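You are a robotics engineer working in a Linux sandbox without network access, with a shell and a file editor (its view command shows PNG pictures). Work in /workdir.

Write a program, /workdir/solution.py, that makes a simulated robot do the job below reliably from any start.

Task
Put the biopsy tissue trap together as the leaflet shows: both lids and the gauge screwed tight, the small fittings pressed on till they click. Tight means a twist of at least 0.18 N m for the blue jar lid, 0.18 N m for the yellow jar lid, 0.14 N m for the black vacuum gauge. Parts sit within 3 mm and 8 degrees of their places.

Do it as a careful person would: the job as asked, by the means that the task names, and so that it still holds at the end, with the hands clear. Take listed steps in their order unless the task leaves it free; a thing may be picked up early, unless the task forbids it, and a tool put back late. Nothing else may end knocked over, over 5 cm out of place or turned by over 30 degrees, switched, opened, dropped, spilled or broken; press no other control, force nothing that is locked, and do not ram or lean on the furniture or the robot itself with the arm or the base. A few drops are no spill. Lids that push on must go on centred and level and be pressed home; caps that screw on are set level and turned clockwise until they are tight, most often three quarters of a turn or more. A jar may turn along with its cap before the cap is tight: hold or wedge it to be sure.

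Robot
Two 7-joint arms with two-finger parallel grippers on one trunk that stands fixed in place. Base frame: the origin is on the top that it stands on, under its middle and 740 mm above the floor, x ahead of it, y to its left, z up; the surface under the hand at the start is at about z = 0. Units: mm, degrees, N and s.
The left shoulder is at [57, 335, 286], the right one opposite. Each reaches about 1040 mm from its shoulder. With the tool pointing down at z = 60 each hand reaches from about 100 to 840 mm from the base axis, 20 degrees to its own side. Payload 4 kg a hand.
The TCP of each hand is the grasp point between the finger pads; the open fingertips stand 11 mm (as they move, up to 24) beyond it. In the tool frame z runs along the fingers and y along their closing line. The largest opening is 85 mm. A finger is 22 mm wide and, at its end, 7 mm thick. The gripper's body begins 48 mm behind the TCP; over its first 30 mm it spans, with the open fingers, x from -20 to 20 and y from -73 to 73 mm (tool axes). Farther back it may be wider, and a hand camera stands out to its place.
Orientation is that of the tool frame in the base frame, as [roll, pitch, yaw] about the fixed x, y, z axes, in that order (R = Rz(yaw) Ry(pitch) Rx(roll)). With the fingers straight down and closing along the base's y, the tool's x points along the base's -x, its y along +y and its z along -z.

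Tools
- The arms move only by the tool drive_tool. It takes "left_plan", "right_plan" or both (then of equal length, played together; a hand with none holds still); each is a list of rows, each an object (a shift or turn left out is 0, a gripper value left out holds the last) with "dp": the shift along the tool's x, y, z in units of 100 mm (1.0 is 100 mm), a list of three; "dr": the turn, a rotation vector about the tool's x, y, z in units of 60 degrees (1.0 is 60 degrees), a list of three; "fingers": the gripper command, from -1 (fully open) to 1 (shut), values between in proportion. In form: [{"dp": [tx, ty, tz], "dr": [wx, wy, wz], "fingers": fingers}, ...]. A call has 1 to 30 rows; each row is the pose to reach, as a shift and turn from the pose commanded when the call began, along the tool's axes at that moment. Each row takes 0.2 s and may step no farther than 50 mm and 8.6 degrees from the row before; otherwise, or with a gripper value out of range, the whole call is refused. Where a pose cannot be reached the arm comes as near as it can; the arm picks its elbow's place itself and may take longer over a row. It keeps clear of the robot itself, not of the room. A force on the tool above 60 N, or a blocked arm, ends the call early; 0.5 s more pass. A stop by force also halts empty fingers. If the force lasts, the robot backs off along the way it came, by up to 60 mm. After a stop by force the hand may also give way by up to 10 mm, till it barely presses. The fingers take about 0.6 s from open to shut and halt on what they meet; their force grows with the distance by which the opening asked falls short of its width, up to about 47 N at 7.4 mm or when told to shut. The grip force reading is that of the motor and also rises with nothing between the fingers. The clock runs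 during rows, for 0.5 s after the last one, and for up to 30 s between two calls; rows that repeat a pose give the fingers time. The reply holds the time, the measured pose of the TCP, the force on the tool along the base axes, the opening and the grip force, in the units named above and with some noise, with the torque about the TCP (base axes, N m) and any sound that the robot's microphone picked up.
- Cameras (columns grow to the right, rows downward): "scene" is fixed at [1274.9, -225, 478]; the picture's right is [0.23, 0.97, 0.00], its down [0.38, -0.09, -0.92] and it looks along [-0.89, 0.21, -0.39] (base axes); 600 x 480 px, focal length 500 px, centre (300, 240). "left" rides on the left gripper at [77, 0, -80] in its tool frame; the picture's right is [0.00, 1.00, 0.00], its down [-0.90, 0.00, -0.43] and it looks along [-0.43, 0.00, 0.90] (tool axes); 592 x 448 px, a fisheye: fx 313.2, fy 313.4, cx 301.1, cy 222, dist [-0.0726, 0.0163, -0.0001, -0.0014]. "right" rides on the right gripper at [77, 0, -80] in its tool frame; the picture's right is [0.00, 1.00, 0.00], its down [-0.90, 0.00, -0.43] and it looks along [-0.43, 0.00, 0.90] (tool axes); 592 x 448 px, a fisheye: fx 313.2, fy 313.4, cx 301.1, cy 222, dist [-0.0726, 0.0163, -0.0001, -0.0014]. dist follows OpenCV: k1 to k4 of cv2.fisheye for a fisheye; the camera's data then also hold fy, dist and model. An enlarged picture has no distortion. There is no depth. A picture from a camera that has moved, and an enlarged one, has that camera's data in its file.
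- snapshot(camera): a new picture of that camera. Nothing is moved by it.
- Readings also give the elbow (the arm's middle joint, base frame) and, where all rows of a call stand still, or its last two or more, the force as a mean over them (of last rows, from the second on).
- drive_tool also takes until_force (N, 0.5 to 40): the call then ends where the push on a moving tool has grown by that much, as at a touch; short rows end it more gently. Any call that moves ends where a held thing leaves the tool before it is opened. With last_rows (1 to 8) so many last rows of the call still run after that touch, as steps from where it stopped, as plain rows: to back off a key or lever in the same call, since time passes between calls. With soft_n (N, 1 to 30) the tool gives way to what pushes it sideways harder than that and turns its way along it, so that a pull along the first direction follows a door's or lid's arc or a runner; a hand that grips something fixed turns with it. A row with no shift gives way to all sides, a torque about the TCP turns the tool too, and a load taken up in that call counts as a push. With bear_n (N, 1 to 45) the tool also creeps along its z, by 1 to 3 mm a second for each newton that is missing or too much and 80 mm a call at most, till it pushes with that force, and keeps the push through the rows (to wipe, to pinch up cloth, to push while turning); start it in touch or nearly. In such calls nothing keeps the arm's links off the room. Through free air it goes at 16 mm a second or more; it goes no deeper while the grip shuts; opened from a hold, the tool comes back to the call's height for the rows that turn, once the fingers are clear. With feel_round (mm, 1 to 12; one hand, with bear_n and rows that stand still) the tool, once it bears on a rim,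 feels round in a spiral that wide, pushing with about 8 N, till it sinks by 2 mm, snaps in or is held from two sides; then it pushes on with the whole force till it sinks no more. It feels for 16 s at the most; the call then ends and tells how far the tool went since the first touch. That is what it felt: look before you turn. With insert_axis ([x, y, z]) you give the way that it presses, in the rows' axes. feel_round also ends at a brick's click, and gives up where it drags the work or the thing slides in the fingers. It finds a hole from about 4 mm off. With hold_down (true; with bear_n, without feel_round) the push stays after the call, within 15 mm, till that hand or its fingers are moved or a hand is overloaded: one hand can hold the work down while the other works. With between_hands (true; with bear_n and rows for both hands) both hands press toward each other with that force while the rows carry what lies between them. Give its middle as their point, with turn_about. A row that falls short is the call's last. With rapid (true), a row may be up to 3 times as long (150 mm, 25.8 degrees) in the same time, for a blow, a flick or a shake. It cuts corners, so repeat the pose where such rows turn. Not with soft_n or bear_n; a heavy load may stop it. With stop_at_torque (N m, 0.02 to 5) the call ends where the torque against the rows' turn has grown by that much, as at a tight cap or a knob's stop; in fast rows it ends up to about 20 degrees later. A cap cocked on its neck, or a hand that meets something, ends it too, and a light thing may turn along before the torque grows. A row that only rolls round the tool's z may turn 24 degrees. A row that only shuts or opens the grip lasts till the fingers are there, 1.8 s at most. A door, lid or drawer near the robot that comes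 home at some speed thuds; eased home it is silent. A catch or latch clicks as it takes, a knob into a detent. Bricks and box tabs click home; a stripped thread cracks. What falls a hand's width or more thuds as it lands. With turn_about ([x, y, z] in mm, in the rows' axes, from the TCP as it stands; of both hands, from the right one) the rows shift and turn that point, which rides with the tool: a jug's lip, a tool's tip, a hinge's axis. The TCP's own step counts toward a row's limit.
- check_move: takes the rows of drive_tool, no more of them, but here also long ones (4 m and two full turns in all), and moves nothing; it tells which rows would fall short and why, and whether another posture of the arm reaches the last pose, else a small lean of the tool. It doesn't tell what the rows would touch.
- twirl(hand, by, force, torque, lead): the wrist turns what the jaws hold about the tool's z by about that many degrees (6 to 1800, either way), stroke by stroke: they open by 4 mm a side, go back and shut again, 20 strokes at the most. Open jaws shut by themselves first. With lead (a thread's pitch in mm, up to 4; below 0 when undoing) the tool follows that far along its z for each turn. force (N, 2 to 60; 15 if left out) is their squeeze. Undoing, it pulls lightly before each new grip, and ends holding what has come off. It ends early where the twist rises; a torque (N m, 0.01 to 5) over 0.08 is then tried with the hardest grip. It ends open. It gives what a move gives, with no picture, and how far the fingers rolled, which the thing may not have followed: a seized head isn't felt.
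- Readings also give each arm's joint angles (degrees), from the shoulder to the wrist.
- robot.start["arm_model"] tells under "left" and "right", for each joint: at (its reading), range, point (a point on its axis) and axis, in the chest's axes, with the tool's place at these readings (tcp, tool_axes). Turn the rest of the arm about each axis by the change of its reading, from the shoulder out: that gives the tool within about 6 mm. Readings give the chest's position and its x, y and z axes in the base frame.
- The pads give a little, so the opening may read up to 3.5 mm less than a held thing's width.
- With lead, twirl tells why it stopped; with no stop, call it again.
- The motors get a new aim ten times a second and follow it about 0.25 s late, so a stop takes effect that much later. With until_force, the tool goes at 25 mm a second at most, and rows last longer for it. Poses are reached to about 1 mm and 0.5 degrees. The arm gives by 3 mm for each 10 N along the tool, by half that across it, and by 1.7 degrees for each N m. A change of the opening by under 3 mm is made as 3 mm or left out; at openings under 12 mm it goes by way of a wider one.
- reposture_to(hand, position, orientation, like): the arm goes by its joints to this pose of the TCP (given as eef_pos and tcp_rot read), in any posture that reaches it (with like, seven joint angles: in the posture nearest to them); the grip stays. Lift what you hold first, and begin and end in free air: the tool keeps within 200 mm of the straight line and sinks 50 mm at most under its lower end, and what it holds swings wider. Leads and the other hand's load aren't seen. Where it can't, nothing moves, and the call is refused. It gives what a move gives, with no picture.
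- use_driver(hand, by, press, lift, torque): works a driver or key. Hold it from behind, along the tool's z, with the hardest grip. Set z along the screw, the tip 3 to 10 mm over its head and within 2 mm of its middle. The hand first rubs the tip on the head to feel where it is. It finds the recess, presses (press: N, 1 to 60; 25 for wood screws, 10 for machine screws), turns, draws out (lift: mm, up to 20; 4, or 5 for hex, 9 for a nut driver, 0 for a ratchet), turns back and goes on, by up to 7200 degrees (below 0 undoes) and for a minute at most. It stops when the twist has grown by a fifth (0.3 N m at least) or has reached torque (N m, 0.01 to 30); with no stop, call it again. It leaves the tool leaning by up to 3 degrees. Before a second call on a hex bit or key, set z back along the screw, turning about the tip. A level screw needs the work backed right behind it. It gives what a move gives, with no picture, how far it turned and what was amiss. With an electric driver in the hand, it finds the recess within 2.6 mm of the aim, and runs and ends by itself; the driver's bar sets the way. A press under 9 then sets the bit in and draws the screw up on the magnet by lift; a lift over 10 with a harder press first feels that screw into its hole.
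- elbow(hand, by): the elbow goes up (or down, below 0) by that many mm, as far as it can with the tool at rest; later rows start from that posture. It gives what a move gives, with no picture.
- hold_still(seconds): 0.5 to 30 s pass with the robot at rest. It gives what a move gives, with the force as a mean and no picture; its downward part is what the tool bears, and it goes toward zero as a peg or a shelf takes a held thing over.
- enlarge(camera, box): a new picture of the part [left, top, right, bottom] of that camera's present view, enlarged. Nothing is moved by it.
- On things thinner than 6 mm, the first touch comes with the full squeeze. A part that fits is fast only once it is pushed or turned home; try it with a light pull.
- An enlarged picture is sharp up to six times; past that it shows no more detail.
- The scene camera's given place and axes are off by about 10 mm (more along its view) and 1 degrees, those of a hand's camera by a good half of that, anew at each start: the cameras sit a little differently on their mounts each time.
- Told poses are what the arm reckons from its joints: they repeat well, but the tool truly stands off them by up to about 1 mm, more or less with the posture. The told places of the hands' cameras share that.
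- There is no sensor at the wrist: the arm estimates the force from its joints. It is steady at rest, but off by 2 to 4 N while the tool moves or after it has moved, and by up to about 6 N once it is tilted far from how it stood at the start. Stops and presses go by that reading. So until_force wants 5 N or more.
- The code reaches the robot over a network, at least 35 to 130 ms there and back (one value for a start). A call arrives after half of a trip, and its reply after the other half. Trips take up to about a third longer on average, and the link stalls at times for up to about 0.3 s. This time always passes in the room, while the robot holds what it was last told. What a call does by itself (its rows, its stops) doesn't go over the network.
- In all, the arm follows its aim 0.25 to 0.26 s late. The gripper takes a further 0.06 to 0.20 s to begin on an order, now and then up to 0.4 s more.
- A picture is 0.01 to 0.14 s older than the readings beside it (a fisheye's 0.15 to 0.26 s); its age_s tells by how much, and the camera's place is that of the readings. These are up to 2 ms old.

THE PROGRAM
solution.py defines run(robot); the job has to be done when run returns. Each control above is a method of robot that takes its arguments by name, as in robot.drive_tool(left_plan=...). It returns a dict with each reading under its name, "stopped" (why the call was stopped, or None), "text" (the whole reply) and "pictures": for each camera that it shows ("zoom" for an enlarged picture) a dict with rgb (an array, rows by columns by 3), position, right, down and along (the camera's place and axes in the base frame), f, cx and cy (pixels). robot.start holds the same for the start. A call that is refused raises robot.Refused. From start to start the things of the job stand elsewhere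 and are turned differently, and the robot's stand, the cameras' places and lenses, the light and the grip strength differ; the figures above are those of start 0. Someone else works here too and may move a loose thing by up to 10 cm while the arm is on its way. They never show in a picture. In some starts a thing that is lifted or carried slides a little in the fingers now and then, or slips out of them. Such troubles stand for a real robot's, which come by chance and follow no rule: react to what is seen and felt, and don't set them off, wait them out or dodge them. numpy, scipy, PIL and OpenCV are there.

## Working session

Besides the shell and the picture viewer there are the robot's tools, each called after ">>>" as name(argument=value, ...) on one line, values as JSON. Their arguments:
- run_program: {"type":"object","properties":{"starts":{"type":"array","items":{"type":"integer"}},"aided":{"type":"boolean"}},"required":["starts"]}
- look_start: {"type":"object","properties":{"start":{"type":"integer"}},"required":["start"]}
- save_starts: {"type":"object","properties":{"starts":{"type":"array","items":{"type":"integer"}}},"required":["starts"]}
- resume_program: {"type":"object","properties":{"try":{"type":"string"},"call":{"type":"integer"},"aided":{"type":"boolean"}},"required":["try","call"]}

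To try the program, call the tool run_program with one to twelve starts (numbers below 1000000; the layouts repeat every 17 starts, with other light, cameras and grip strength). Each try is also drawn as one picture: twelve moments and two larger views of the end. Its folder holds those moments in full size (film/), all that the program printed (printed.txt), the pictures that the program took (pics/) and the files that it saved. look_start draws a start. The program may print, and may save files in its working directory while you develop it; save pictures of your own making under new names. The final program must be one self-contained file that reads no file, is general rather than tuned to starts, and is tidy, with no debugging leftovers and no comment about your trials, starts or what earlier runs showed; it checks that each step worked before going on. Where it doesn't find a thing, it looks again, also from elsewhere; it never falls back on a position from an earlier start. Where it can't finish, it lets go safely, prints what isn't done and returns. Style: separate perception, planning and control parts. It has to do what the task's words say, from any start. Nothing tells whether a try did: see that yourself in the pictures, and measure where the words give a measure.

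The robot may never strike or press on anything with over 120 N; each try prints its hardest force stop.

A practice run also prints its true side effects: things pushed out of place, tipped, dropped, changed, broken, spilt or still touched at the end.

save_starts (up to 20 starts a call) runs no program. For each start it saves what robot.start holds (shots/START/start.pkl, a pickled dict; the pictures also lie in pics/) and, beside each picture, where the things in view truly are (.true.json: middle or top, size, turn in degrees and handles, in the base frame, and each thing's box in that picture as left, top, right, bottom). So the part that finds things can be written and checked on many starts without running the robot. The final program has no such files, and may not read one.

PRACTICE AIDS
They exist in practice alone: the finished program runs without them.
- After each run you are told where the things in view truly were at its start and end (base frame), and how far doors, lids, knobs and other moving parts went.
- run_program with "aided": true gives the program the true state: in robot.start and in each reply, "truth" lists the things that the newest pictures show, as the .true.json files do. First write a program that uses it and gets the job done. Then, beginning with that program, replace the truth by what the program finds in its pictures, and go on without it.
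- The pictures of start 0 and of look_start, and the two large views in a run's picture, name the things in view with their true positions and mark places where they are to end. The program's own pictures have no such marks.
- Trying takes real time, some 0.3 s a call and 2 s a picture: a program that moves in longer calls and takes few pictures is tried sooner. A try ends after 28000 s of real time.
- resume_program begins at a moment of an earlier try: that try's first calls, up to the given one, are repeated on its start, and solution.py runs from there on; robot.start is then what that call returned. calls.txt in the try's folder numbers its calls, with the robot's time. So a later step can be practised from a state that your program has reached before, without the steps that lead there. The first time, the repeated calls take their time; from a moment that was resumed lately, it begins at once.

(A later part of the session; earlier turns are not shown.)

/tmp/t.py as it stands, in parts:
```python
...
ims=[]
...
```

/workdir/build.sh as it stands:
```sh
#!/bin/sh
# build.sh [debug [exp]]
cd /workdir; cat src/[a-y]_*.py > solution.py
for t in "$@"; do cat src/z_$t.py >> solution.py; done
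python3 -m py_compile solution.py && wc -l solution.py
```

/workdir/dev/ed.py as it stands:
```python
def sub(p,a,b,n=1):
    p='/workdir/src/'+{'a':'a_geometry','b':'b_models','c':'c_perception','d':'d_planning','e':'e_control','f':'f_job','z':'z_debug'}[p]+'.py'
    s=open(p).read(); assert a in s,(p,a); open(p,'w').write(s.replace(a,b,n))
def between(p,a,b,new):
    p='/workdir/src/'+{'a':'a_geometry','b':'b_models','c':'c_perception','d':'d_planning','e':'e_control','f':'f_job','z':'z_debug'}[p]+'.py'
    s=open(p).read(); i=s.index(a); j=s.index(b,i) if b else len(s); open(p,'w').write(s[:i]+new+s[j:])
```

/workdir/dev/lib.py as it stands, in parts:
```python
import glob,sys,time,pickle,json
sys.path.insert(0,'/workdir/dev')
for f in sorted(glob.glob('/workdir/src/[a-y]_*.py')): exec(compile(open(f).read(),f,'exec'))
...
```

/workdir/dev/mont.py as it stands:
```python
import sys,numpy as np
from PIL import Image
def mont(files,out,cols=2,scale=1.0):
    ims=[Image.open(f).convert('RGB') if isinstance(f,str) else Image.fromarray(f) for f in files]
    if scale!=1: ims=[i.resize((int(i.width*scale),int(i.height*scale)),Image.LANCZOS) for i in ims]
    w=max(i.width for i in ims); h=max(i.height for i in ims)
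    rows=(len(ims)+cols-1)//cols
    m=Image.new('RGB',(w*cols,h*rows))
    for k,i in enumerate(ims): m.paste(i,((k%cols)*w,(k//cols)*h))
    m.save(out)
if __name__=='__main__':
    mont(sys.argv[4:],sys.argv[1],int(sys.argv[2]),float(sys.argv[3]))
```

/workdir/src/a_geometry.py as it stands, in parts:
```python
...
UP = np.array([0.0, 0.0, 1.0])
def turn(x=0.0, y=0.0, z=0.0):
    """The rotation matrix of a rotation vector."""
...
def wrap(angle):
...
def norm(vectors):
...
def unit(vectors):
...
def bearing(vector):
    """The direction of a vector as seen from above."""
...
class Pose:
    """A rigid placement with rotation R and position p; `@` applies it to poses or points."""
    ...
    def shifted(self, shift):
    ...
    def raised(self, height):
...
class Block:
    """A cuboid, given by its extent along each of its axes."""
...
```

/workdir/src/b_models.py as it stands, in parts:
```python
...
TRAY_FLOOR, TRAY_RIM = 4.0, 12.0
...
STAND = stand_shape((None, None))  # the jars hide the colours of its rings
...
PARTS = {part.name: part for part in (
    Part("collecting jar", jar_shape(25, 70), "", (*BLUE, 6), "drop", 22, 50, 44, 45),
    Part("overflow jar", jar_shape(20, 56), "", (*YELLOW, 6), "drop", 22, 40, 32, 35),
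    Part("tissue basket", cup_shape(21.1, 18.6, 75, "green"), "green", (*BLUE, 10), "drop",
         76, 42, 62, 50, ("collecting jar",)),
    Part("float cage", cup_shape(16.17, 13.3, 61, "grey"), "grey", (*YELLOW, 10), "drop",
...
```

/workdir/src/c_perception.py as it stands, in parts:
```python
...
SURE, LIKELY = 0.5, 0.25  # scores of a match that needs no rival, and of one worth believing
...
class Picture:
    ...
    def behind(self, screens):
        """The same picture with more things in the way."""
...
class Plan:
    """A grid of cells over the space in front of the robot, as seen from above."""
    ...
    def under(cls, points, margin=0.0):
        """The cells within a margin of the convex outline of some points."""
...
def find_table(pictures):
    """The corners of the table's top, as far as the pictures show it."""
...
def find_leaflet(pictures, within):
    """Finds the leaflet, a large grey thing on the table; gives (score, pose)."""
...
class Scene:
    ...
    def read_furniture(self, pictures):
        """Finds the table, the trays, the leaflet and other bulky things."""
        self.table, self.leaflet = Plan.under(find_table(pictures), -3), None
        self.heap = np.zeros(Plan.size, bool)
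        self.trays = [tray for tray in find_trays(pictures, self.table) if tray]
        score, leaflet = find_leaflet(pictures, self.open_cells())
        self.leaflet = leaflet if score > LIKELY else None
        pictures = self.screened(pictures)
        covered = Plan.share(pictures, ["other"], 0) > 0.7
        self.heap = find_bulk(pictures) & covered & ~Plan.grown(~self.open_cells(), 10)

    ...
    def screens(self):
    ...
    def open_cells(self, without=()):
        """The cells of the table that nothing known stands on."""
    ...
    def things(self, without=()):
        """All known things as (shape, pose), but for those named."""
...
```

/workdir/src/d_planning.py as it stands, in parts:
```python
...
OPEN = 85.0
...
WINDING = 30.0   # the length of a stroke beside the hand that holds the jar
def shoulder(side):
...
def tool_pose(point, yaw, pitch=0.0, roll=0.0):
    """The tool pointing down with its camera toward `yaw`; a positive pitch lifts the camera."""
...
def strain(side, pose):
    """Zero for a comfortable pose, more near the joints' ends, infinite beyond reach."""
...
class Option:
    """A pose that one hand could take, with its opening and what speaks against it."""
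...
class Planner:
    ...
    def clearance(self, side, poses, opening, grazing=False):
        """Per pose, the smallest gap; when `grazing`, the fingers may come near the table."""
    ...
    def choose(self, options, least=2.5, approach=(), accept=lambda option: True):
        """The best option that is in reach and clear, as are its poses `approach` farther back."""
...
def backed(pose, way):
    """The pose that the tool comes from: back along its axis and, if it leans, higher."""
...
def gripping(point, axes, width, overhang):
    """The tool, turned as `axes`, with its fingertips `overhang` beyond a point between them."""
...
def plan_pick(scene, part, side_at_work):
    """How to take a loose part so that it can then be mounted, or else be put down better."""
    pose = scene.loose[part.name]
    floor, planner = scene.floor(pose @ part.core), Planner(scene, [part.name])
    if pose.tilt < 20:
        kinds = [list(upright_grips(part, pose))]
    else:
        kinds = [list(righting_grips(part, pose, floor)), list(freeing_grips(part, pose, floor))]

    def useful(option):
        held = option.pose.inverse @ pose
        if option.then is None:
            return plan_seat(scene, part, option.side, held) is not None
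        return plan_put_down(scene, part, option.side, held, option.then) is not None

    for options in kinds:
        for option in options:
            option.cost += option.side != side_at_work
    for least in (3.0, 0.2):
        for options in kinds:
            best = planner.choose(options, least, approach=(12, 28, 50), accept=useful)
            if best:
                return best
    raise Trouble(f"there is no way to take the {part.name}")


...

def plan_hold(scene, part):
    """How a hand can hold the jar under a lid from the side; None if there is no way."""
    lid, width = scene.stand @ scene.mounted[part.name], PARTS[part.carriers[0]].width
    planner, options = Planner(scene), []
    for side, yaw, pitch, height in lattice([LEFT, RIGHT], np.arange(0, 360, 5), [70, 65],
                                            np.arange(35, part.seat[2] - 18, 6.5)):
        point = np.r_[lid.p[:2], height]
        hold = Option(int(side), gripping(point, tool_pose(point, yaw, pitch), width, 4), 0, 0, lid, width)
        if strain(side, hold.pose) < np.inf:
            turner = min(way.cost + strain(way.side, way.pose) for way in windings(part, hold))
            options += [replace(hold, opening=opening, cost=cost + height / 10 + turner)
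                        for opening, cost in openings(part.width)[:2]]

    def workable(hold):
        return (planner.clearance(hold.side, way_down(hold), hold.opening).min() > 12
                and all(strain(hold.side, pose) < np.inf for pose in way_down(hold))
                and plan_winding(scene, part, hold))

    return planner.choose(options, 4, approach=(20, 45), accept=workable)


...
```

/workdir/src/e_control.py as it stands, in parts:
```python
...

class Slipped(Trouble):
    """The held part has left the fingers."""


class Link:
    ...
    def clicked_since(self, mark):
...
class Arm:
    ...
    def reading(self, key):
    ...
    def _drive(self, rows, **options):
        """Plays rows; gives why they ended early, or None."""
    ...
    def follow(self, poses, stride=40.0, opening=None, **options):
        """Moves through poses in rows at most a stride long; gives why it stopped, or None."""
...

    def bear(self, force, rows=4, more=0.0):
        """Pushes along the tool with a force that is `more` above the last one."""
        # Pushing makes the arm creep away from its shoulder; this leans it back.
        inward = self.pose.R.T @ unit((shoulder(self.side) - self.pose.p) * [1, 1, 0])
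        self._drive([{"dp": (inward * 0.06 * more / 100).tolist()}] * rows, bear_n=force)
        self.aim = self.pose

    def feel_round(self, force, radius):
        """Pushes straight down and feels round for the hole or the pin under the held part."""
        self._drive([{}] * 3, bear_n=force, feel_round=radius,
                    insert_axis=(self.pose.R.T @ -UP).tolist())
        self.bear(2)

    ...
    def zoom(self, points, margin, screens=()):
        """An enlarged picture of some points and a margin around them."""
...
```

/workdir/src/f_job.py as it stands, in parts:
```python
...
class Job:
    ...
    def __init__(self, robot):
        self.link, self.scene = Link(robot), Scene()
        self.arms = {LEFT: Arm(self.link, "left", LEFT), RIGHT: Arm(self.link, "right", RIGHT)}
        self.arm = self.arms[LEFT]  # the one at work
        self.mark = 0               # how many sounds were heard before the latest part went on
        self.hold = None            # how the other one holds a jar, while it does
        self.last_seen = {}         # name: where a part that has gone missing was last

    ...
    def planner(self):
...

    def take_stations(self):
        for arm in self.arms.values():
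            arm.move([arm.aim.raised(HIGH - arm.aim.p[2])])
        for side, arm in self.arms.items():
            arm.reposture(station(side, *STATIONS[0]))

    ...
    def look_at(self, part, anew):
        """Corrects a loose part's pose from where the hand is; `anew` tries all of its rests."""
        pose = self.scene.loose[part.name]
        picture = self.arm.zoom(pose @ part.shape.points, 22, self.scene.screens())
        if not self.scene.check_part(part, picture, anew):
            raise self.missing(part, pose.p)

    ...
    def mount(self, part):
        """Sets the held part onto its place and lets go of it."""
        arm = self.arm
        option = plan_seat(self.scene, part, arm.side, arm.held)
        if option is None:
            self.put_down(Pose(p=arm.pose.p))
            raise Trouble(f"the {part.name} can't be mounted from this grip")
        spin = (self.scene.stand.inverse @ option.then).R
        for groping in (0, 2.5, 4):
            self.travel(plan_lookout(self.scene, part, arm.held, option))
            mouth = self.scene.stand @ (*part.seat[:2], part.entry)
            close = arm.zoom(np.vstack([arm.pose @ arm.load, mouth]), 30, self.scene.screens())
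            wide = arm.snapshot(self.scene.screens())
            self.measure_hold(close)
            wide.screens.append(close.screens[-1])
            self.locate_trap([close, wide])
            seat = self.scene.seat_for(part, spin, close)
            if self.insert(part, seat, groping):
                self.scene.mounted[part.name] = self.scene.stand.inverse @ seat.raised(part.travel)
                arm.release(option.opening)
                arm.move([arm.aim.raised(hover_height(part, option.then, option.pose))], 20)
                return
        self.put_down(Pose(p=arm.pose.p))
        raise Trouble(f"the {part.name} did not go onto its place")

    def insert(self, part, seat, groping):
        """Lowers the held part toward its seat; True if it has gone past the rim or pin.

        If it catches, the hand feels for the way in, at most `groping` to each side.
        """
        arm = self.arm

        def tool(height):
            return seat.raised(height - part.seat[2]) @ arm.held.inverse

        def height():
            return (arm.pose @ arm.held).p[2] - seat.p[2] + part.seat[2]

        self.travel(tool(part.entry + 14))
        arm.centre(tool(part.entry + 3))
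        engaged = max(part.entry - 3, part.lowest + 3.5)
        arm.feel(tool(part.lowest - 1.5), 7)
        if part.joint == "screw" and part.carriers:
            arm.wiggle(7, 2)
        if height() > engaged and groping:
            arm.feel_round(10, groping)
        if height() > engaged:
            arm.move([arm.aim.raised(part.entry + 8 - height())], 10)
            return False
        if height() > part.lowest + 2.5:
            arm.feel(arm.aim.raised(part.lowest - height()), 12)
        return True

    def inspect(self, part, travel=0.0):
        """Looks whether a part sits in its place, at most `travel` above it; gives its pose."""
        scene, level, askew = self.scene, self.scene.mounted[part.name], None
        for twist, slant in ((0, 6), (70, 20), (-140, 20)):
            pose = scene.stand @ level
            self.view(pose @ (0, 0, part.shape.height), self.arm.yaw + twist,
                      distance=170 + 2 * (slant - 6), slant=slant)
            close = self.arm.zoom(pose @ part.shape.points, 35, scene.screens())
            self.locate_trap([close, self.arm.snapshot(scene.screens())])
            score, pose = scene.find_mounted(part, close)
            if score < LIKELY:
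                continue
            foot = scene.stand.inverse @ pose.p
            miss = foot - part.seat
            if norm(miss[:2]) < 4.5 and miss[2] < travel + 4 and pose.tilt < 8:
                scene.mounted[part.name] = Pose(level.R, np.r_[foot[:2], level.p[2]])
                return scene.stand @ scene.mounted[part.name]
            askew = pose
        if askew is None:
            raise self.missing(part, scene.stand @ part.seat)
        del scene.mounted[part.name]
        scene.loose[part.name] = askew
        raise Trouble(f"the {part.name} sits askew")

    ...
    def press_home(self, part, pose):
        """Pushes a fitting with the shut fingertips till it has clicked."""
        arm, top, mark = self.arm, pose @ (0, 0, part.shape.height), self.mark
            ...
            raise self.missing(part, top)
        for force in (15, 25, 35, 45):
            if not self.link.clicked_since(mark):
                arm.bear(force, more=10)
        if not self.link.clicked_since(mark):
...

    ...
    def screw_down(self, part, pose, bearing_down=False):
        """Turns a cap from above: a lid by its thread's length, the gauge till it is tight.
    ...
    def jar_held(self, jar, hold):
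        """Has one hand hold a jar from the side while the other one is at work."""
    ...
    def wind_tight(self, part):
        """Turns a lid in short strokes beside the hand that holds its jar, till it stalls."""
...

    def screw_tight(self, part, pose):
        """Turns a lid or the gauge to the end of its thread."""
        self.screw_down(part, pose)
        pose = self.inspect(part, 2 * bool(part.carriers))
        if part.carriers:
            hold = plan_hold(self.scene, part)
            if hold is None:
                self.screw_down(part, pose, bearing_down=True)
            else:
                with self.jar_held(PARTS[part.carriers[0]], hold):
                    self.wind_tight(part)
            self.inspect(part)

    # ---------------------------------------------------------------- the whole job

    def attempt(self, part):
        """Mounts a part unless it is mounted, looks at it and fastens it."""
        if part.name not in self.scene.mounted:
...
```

```bash
cd /workdir && cp -r src /tmp/src_backup_034 && cat > /tmp/e7.py <<'EOF'
import sys; sys.path.insert(0,'/workdir/dev')
from ed import *
# 1 straight pressing
between('e', '    def bear(self, force, rows=4, more=0.0):', '    def feel_round(self', '''    def bear(self, force, rows=4, shift=(0, 0, 0)):
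        """Pushes along the tool with a force, and moves aside by `shift` meanwhile."""
        self._drive([{"dp": (self.pose.R.T @ shift / 100).tolist()}] * rows, bear_n=force)
        self.aim = self.pose

    def press(self, force):
        """Raises a downward push to a force and keeps it straight."""
        # Pushing makes the arm creep away from its shoulder, so it is drawn back by as much.
        inward = unit((shoulder(self.side) - self.pose.p) * [1, 1, 0])
        load = np.array(self.reading("ft_force"))
        self.bear(force, shift=CREEP * (force - load[2]) * inward + GIVE * load * [1, 1, 0])

''')
sub('e', '''class Slipped(Trouble):''', '''CREEP, GIVE = 0.1, 0.15  # mm that the tool moves sideways per N along it, and per N across it


class Slipped(Trouble):''')
sub('f', '''        for force in (15, 25, 35, 45):
            if not self.link.clicked_since(mark):
                arm.bear(force, more=10)''', '''        for force in (12, 23, 34, 45, 45):
            if not self.link.clicked_since(mark):
                arm.press(force)''')
# 2
sub('f', 'for groping in (0, 2.5, 4):', 'for groping in (2.5, 3, 4):')
sub('f', 'if height() > engaged and groping:', 'if height() > engaged:')
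# 3
sub('d', '''    for options in kinds:
        for option in options:
            option.cost += option.side != side_at_work
    for least in (3.0, 0.2):
        for options in kinds:
            best = planner.choose(options, least, approach=(12, 28, 50), accept=useful)''', '''    def clean(option):
        closing = np.linspace(option.width, option.opening, 4)[:-1]
        return all(planner.clearance(option.side, [option.pose], step, grazing=True)[0] > 0
                   for step in closing) and useful(option)

    for options in kinds:
        for option in options:
            option.cost += option.side != side_at_work
    for least, accept in ((3.0, clean), (0.2, clean), (0.2, useful)):
        for options in kinds:
            best = planner.choose(options, least, approach=(12, 28, 50), accept=accept)''')
# 4
sub('d', '''def plan_hold(scene, part):
    """How a hand can hold the jar under a lid from the side; None if there is no way."""''', '''def plan_hold(scene, part, tried):
    """How a hand can hold the jar under a lid from the side, unlike the holds `tried`, or None."""''')
sub('d', '''        if strain(side, hold.pose) < np.inf:
            turner''', '''        fresh = all(other.side != side or other.pose.axis @ hold.pose.axis < 0.92 for other in tried)
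        if fresh and strain(side, hold.pose) < np.inf:
            turner''')
between('f', '    def screw_tight(self, part, pose):', '    # ---------------------------------------------------------------- the whole job', '''    def screw_tight(self, part, pose):
        """Turns a lid or the gauge to the end of its thread."""
        if self.scene.mounted[part.name].p[2] > part.seat[2] + 1:
            self.screw_down(part, pose)
            pose = self.inspect(part, 2 * bool(part.carriers))
        if part.carriers:
            tried = self.holds.setdefault(part.name, [])
            hold = plan_hold(self.scene, part, tried) if len(tried) < 3 else None
            if hold is None:
                self.screw_down(part, pose, bearing_down=True)
            else:
                tried.append(hold)
                with self.jar_held(PARTS[part.carriers[0]], hold):
                    self.wind_tight(part)
            self.inspect(part)

''')
sub('f', '''        self.last_seen = {}         # name''', '''        self.holds = {}             # name of a lid: the holds on its jar that have been tried
        self.last_seen = {}         # name''')
# 5
sub('c', '''        self.table, self.leaflet = Plan.under(find_table(pictures), -3), None
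        self.heap = np.zeros(Plan.size, bool)''', '''        self.table, self.heap = Plan.under(find_table(pictures), -3), np.zeros(Plan.size, bool)''')
sub('c', '''find_leaflet(pictures, self.open_cells())
        self.leaflet = leaflet if score > LIKELY else None''', '''find_leaflet(pictures, self.open_cells(["leaflet"]))
        self.leaflet = leaflet if score > LIKELY else self.leaflet''')
EOF
python3 /tmp/e7.py && ./build.sh debug && cat dev/lib.py | head -80; cat /tmp/t6.py; sed -n 1,40p /tmp/h2.py
```

```text
2384 solution.py
import glob,sys,time,pickle,json
sys.path.insert(0,'/workdir/dev')
for f in sorted(glob.glob('/workdir/src/[a-y]_*.py')): exec(compile(open(f).read(),f,'exec'))
from data import DIRS,load
from mont import mont
np.set_printoptions(precision=2,suppress=True,linewidth=200)
def overlay(pic,items,up=1,col=(255,0,255)):
    im=cv2.resize(np.ascontiguousarray(pic.rgb),None,fx=up,fy=up,interpolation=cv2.INTER_CUBIC)
    for shape,pose in items:
        pts,_,_=seen_outline(shape,pose,pic,max(.5,3/up/pic.scale(pose.p)))
        for u in ((pic.project(pose@pts)+.5)*up).astype(int):
            if 0<=u[0]<im.shape[1] and 0<=u[1]<im.shape[0]: im[u[1],u[0]]=col
    return im
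def truth_of(T,name):
    c=[t for n,t in T.items() if all(w in n for w in name.split()) and not(name=='float' and 'cage' in n)]
    return c[0] if c else None
def survey(d):
    """pictures of a logged survey, mounts fitted to the true stand"""
    D=load(d); cams={h:Camera() for h in('left','right')}
    P=[Picture(l['pic'],cams[l['hand']]) for l in D['log']]
    for p in P:
        if p.bend is not None: p.screens.append((Block((-500,500),(12,500),(50,60)),p.told))
    t=D['T']['trap stand']; R=turn(z=t['yaw']); S=Pose(R,[*t['centre'][:2],0])
    for h,c in cams.items():
        Q=[p for p in P if p.camera is c and p.bend is None]; c.balance(Q); Q=in_view(STAND,S,Q)
        calibrate(c,Q,S,.01)
        D['q'+h]=match(STAND,S,Q,1)[0]
    return D,P,S,cams
def scene_of(start):
    d=pickle.load(open(f'/workdir/dev/scenes/scene{start}.pkl','rb')); sc=Scene(); sc.table=d['table']; sc.heap=d['heap']
    sc.trays=[Pose(*t) for t in d['trays']]; sc.stand=Pose(*d['stand']); sc.leaflet=Pose(*d['leaflet']); sc.loose={n:Pose(*q) for n,q in d['loose'].items()}
    return sc
STARTS=[int(d.split('start')[1]) for d in DIRS]
def plot_scene(sc,out,centre=None,half=450,extra=(),size=800):
    im=np.full((size,size,3),255,np.uint8); c=np.array([420,0.]) if centre is None else np.array(centre[:2]); k=size/2/half
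    uv=lambda P: np.c_[size/2-(P[:,1]-c[1])*k,size/2-(P[:,0]-c[0])*k].astype(int)
    for u in uv(Plan.cells[~sc.table.ravel()]): cv2.circle(im,tuple(map(int,u)),1,(220,220,220),-1)
    P=sc.points(); P=P[np.argsort(P[:,2])]; col=cv2.applyColorMap(np.uint8(np.clip(P[:,2]/100,0,1)*255)[:,None],cv2.COLORMAP_JET)[:,0]
    for u,q in zip(uv(P),col): cv2.circle(im,tuple(map(int,u)),1,tuple(map(int,q)),-1)
    for sp in extra:
        for u,r in zip(uv(sp[:,:3]),sp[:,3]): cv2.circle(im,tuple(map(int,u)),int(r*k),(0,0,0),1)
    cv2.imwrite(out,im)
def unflat(x):
    if isinstance(x, tuple) and len(x) == 3 and isinstance(x[0], str) and x[0] == "Pose": return Pose(x[1], x[2])
    if isinstance(x, dict): return {k: unflat(v) for k, v in x.items()}
    if isinstance(x, list): return [unflat(v) for v in x]
    return x
def state(run,k):
    d=unflat(pickle.load(open(f'/workdir/runs/{run}/state_{k:02d}.pkl','rb'))); sc=Scene(); vars(sc).update(d['scene']); return sc,d
def replay(run,count=10):
    """the first `count` panoramas of a run, by side"""
    import os
    files=sorted(glob.glob(f'/workdir/runs/{run}/pics/*.json'),key=lambda f:int(os.path.basename(f).split('_')[0]))
    files=[f for f in files if not os.path.basename(f).startswith('000') and 'true' not in f]
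    cams={LEFT:Camera(),RIGHT:Camera()}; views={LEFT:[],RIGHT:[]}; pend=[]; n=0
    def rd(f):
        d=json.load(open(f)); d['rgb']=cv2.imread(f[:-4]+'png')[...,::-1].copy(); return d
    for f in files:
        if 'zoom' in f: pend.append(f); continue
        if 'scene' in f or len(pend)<2: pend=[]; continue
        side=LEFT if 'left' in os.path.basename(f) else RIGHT; d=rd(f); told=Picture(d,Camera()).told
        tool=told@Pose(np.transpose([[0,1,0],[-.903,0,-.43],[-.43,0,.903]]),CAMERA_AT).inverse
        own=[(b,tool) for b in finger_blocks(85)]
        views[side]+=[Picture(x,cams[side],own) for x in [d]+[rd(g) for g in pend[-2:]]]; pend=[]; n+=1
        if n==count: break
    for s in cams: cams[s].balance(sharp(views[s]))
    return views,cams
import sys; sys.path.insert(0,'/workdir/dev')
from lib import *
def desc(o):
    y,l=yaw_and_lean(o.pose); return f"{'LR'[o.side<0]}{norm(l):.0f}" + ("E" if o.width!=part.width else "")+(f"/{o.opening-o.width:.0f}" if o.opening-o.width<20 else '')
for st in (STARTS[int(sys.argv[1])::2] if len(sys.argv)==2 else map(int,sys.argv[2:])):
    sc=scene_of(st); side=LEFT; out=[]; t0=time.time()
    for part in PARTS.values():
        s=part.name.split()[-1][:4]+':'; t1=time.time()
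        try:
            for k in range(4):
                g=plan_pick(sc,part,side); side=g.side; pose=sc.loose[part.name]; held=g.pose.inverse@pose
                c=Planner(sc,[part.name]).clearance(side,[g.pose],g.opening,True)[0]
                s+=desc(g)+(f'c{c:.0f}' if c<6 else '')
                if Planner(sc).viewpoint(side,pose@part.core,yaw_and_lean(g.pose)[0],g.opening) is None: s+='NOVIEW'
                del sc.loose[part.name]
                if g.then is None: break
                o=plan_put_down(sc,part,side,held,g.then); sc.loose[part.name]=o.then; s+=f'>{o.then.tilt:.0f}>'
            o=plan_seat(sc,part,side,held); c=Planner(sc,coaxial(part)).clearance(side,[o.pose],o.opening,True)[0]
            if c<6 or o.opening-part.width<20: s+=f' seat c{c:.0f}/{o.opening-part.width:.0f}'
            lk=plan_lookout(sc,part,held,o); dl=lk.p-o.pose.p
            if st==0: s+=f' look{dl[2]-part.entry+part.lowest:.0f},{norm(dl[:2]):.0f}'
            sc.mounted[part.name]=sc.stand.inverse@o.then.raised(part.seat[2]-part.lowest)
            if Planner(sc).viewpoint(side,sc.stand@sc.mounted[part.name]@(0,0,part.shape.height),yaw_and_lean(o.pose)[0],o.opening,distance=170) is None: s+='NOVIEW2'
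            if part.joint=='press': plan_push(sc,part,side,sc.stand@part.seat+part.shape.height*UP,0)
            if part.joint=='screw':
                s+=f" stroke{plan_stroke(sc,part,side)[1]:.0f}/{plan_stroke(sc,part,-side)[1]:.0f}"
        except Trouble as e: s+=' !!'+str(e); sc.loose.pop(part.name,0)
        if time.time()-t1>12: s+=f'[{time.time()-t1:.0f}s]'
        out.append(s)
    print(st,' | '.join(out),f'{time.time()-t0:.0f}s',flush=True)
import sys; sys.path.insert(0,'/workdir/dev')
from lib import *
for st in STARTS[int(sys.argv[1])::2]:
    sc=scene_of(st); out=[]
    for part in list(PARTS.values())[:7]:
        del sc.loose[part.name]; sc.mounted[part.name]=Pose(p=part.seat)
        if part.joint=='screw':
            t0=time.time(); h=plan_hold(sc,part)
            if h is None: out.append(f'{part.name} NONE {time.time()-t0:.0f}s'); continue
            w=plan_winding(sc,part,h)
            c1=Planner(sc).clearance(h.side,[h.pose],h.opening,True)[0]
            c2=Planner(sc,coaxial(part),hold=h).clearance(-h.side,[w.turned(turn(z=-a),sc.stand@part.seat) for a in (0,15,30)],part.width+12)
            out.append(f"{part.name[:4]} {'LR'[h.side<0]} yaw {bearing(h.pose.axis):.0f} p{180-h.pose.tilt:.0f} z{h.pose.p[2]:.0f} op{h.opening-part.width:.0f} c{c1:.0f} s{strain(h.side,h.pose):.1f}/{max(strain(h.side,h.pose.raised(k)) for k in (100,200,340)):.1f} T p{180-w.tilt:.0f}{'fn'[int(w.R[2,0]>0)]} c{c2.min():.0f} s{strain(-h.side,w):.1f} roll {posture(-h.side,w)[0][4:].round()} {time.time()-t0:.0f}s")
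    print(st,sc.stand.p[:2].round(),f'{bearing(sc.stand.R[:,0]):.0f}',' | '.join(out),flush=True)
```

```bash
cd /workdir && awk 'length>100 {print FILENAME":"FNR": "$0}' src/[a-f]_*.py; python3 - <<'EOF'
import re,glob,collections
src=''.join(open(f).read() for f in sorted(glob.glob('/workdir/src/[a-f]_*.py')))
names=set(re.findall(r'(?:def|class) (\w+)',src))|set(re.findall(r'\b([A-Z][A-Z_]+)\b',src))
for n in sorted(names):
    if len(re.findall(r'\b'+n+r'\b',src))<2: print('unused',n)
EOF
python3 -m pyflakes --version 2>&1 | head -1
```

```text
src/b_models.py:74:              *[Block((-9, 9), (0, 3), (3, TRAY_RIM), pose=Pose(turn(z=-45 * a * b), (103 * a, 133 * b, 0)))
src/b_models.py:78: TRUNK = Shape(Lathe([(47, 0), (47, 47), (40, 50), (32, 84)]), Block((-95, 66), (-25, 25), (84, 105)),
src/c_perception.py:546:         pose, views = self.stand @ self.mounted[part.name], [picture.behind(self.things([part.name]))]
src/c_perception.py:594:         named += [(name, PARTS[name].shape, self.stand @ pose) for name, pose in self.mounted.items()]
src/d_planning.py:55:     fingers = [(9, half + 2, tip - 2, 2), (9, half + 5, tip - 2, 2), (3, half + 3.5, tip - 3.5, 3.5),
src/d_planning.py:56:                (7.5, half + 4.5, tip - 7, 4), (9.5, half + 4, tip - 15, 2), (9.5, half + 4, tip - 27, 2)]
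src/d_planning.py:245:         return np.r_[bearing(radial), norm(radial[:2]), pose.p[2], wrap(yaw - bearing(radial)), lean]
src/d_planning.py:419:         tool = option.pose.raised(lift + rise).shifted(option.pose.R @ [-back, aside, 0] * [1, 1, 0])
src/d_planning.py:443:         axes = tool_pose(axis, bearing(hold.pose.axis) + 180 * (pitch > 0) + WINDING / 2 + twist, pitch)
src/d_planning.py:474:         hold = Option(int(side), gripping(point, tool_pose(point, yaw, pitch), width, 4), 0, 0, lid, width)
src/d_planning.py:475:         fresh = all(other.side != side or other.pose.axis @ hold.pose.axis < 0.92 for other in tried)
src/f_job.py:110:             pictures.append(self.arm.zoom(self.scene.stand @ STAND.points, 25, self.scene.screens()))
src/f_job.py:472:                 arm.follow([backed(arm.aim, 40), backed(arm.aim, 40).raised(160 - arm.aim.p[2])], 20)
unused INTER_LINEAR
unused MORPH_CROSS
unused MORPH_ELLIPSE
unused TCP
unused __matmul__
python3.13: No module named pyflakes
```

```bash
cd /workdir && cat > /tmp/e8.py <<'EOF'
import sys; sys.path.insert(0,'/workdir/dev')
from ed import *
sub('b','''             *[Block((-9, 9), (0, 3), (3, TRAY_RIM), pose=Pose(turn(z=-45 * a * b), (103 * a, 133 * b, 0)))
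               for a''','''             *[Block((-9, 9), (0, 3), (3, TRAY_RIM),
                     pose=Pose(turn(z=-45 * a * b), (103 * a, 133 * b, 0)))
               for a''')
sub('b','''(32, 84)]), Block((-95, 66), (-25, 25), (84, 105)),
              Block((-60''','''(32, 84)]),
              Block((-95, 66), (-25, 25), (84, 105)), Block((-60''')
sub('c','''        pose, views = self.stand @ self.mounted[part.name], [picture.behind(self.things([part.name]))]
''','''        pose = self.stand @ self.mounted[part.name]
        views = [picture.behind(self.things([part.name]))]
''')
sub('c','''        named += [(name, PARTS[name].shape, self.stand @ pose) for name, pose in self.mounted.items()]''','''        named += [(name, PARTS[name].shape, self.stand @ pose)
                  for name, pose in self.mounted.items()]''')
sub('d','''    fingers = [(9, half + 2, tip - 2, 2), (9, half + 5, tip - 2, 2), (3, half + 3.5, tip - 3.5, 3.5),
               (7.5, half + 4.5, tip - 7, 4), (9.5, half + 4, tip - 15, 2), (9.5, half + 4, tip - 27, 2)]''','''    fingers = [(9, half + 2, tip - 2, 2), (9, half + 5, tip - 2, 2),
               (3, half + 3.5, tip - 3.5, 3.5), (7.5, half + 4.5, tip - 7, 4),
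               (9.5, half + 4, tip - 15, 2), (9.5, half + 4, tip - 27, 2)]''')
sub('d','''        return np.r_[bearing(radial), norm(radial[:2]), pose.p[2], wrap(yaw - bearing(radial)), lean]''','''        swing = bearing(radial)
        return np.r_[swing, norm(radial[:2]), pose.p[2], wrap(yaw - swing), lean]''')
sub('d','''        tool = option.pose.raised(lift + rise).shifted(option.pose.R @ [-back, aside, 0] * [1, 1, 0])''','''        shift = option.pose.R @ [-back, aside, 0] * [1, 1, 0]
        tool = option.pose.raised(lift + rise).shifted(shift)''')
sub('d','''        axes = tool_pose(axis, bearing(hold.pose.axis) + 180 * (pitch > 0) + WINDING / 2 + twist, pitch)
        tool = gripping(axis + (part.seat[2] + 13) * UP, axes, part.width, 5)''','''        yaw = bearing(hold.pose.axis) + 180 * (pitch > 0) + WINDING / 2 + twist
        tool = gripping(axis + (part.seat[2] + 13) * UP, tool_pose(axis, yaw, pitch), part.width, 5)''')
sub('d','''        hold = Option(int(side), gripping(point, tool_pose(point, yaw, pitch), width, 4), 0, 0, lid, width)
        fresh = all(other.side != side or other.pose.axis @ hold.pose.axis < 0.92 for other in tried)
        if fresh and strain(side, hold.pose) < np.inf:''','''        tool = gripping(point, tool_pose(point, yaw, pitch), width, 4)
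        fresh = all(other.side != side or other.pose.axis @ tool.axis < 0.92 for other in tried)
        if fresh and strain(side, tool) < np.inf:
            hold = Option(int(side), tool, OPEN, then=lid, width=width)''')
sub('f','''            pictures.append(self.arm.zoom(self.scene.stand @ STAND.points, 25, self.scene.screens()))''','''            pictures.append(self.zoom(self.scene.stand @ STAND.points, 25))''')
sub('f','''                arm.follow([backed(arm.aim, 40), backed(arm.aim, 40).raised(160 - arm.aim.p[2])], 20)''','''                clear = backed(arm.aim, 40)
                arm.follow([clear, clear.raised(max(160 - arm.aim.p[2], 0))], 20)''')
sub('f','''    def take_stations(self):''','''    def zoom(self, points, margin):
        return self.arm.zoom(points, margin, self.scene.screens())

    def take_stations(self):''')
sub('f','self.arm.zoom(pose @ part.shape.points, 22, self.scene.screens())','self.zoom(pose @ part.shape.points, 22)')
sub('f','arm.zoom(np.vstack([arm.pose @ arm.load, mouth]), 30, self.scene.screens())','self.zoom(np.vstack([arm.pose @ arm.load, mouth]), 30)')
sub('f','self.arm.zoom(pose @ part.shape.points, 35, scene.screens())','self.zoom(pose @ part.shape.points, 35)')
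EOF
python3 /tmp/e8.py && ./build.sh debug && awk 'length>100 {print FILENAME":"FNR": "$0}' src/[a-f]_*.py; (python3 /tmp/t6.py 0 > /tmp/t6_0.txt 2>&1 &  python3 /tmp/t6.py 1 > /tmp/t6_1.txt 2>&1; wait); cat /tmp/t6_0.txt /tmp/t6_1.txt | cut -c1-420
```

```text
2395 solution.py
0 jar:R0 look28,45 | jar:R0 look28,30 | bask:R0 look28,45 | cage:R0 look28,30 | floa:R0 look28,15 | lid:R0 look28,45 stroke270/270 | lid:R0 look42,30 stroke270/270 | valv:R14c5>90>R41>0>R0 look42,0 | filt:R0E>90>R44/13>0>R0 look42,0 | pipe:R0 look28,29 | gaug:R0 look42,0 stroke105/105 | barb:R0 look42,0 | knob:R0 look28,15 | sile:R44c5>0>R0 look42,0 18s
2 jar:L0 | jar:L0 | bask:L0 | cage:L0 | floa:L0 | lid:L0 stroke270/270 | lid:L0 stroke270/270 | valv:L38>0>L0 | filt:L30>0>L0 | pipe:L10 | gaug:L0 stroke95/25 | barb:L0 | knob:L0 | sile:L0>96>L38>0>L0 13s
21 jar:R0 | jar:R0 | bask:R0 | cage:R0 | floa:R0 | lid:R0 stroke270/270 | lid:R0 stroke270/270 | valv:L35/13c5>0>L0 | filt:R0E>90>R35>0>R0 | pipe:R1 | gaug:R0 stroke80/105 | barb:R0 | knob:R10 | sile:R32/8c3>0>R0 17s
23 jar:R0 | jar:R0 | bask:R0 | cage:R0 | floa:R0 | lid:R0 stroke270/270 | lid:R0 stroke270/270 | valv:R41>0>R0 | filt:R0>90>R38>0>R0 | pipe:R1 | gaug:R0 stroke105/105 | barb:R0 | knob:R0 | sile:R0>96>R41>0>R0 16s
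25 jar:R0 | jar:R0 | bask:R0 | cage:R0 | floa:R0 | lid:R0 stroke270/270 | lid:R10c4 stroke270/270 | valv:R0E/8c2>90>R32>0>R0 | filt:R0 | pipe:R2 | gaug:R0 stroke60/35 | barb:R0 | knob:R0 | sile:R0>96>R38>0>R0 19s
27 jar:R0 | jar:R0 | bask:R0 | cage:R0 | floa:R0 | lid:R0 stroke270/270 | lid:R0 stroke270/270 | valv:R32/8c4>0>R0 | filt:R12>90>R32>0>R0 | pipe:R9 | gaug:R0 stroke105/105 | barb:R0 | knob:R10c4 | sile:R0>96>R41>0>R0 15s
29 jar:R0 | jar:R0 | bask:R0 | cage:R0 | floa:R0 | lid:R0 stroke270/270 | lid:R0 stroke270/270 | valv:R32c5>0>R0 | filt:R0>90>R32>0>R0 | pipe:R0 | gaug:R0 stroke100/105 | barb:R0 | knob:R0c4 | sile:R12E>96>R41>0>R0 17s
31 jar:R0 | jar:R0 | bask:R0 | cage:R0 | floa:R0 | lid:R0 stroke270/270 | lid:R0 stroke270/270 | valv:R35>0>R0 | filt:R0>90>R32>0>R0 | pipe:R1 | gaug:R0 stroke105/95 | barb:R0 | knob:R0 | sile:L41>0>L0 11s
18 jar:R0 | jar:R0 | bask:R0 | cage:R0 | floa:R0 | lid:R0 stroke270/270 | lid:R0 stroke270/270 | valv:R0Ec5>90>R41>0>R0 | filt:R0>90>R32>0>R0 | pipe:R0 | gaug:R0 stroke100/105 | barb:R0 | knob:R0 | sile:R0/13>90>R41>0>R0 20s
20 jar:R0 | jar:R0 | bask:R0 | cage:R0 | floa:R0 | lid:R0 stroke270/270 | lid:R10c4 stroke270/270 | valv:L44>0>L0 | filt:L32/8c3>0>L0 | pipe:R1 | gaug:R0 stroke85/30 | barb:R0 | knob:R0c2 | sile:L44>0>L0 13s
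22 jar:R0 | jar:R0 | bask:R0 | cage:R0 | floa:R0 | lid:R0 stroke270/270 | lid:R0 stroke270/270 | valv:L35/8c4>0>L0 | filt:R32>0>R0 | pipe:R0 | gaug:R0 stroke105/105 | barb:R0 | knob:R0 | sile:R14c5>96>R38>0>R0 16s
24 jar:R0 | jar:R0 | bask:R0 | cage:R0 | floa:R0 | lid:R0 stroke270/270 | lid:R0 stroke270/270 | valv:R0E>90>R35>0>R0 | filt:R0>90>R44>0>R0 | pipe:R10 | gaug:R0 stroke25/105 | barb:R0 | knob:R0 | sile:L41>0>L0 17s
26 jar:R0 | jar:R0 | bask:R0 | cage:R0 | floa:R0 | lid:R0 stroke270/270 | lid:R0c6 stroke270/270 | valv:R41>0>R0 | filt:R38>0>R0 | pipe:R1 | gaug:R0 stroke100/105 | barb:R0 | knob:R20/8c3 | sile:R0>96>R38>0>R0 14s
28 jar:R0 | jar:R0 | bask:R0 | cage:R0 | floa:R0 | lid:R0 stroke270/270 | lid:R0 stroke270/270 | valv:R24E/8>90>R41>0>R0 | filt:R41>0>R0 | pipe:R1 | gaug:R0 stroke100/100 | barb:R0 | knob:R0 | sile:R14>96>R41>0>R0 15s
30 jar:R0 | jar:R0 | bask:R0 | cage:R0 | floa:R0 | lid:R0 stroke270/270 | lid:R0 stroke270/270 | valv:R14c5>90>R32>0>R0 | filt:R0 | pipe:R0 | gaug:R0 stroke105/105 | barb:R0 | knob:R0 | sile:L41>0>L0 16s
```

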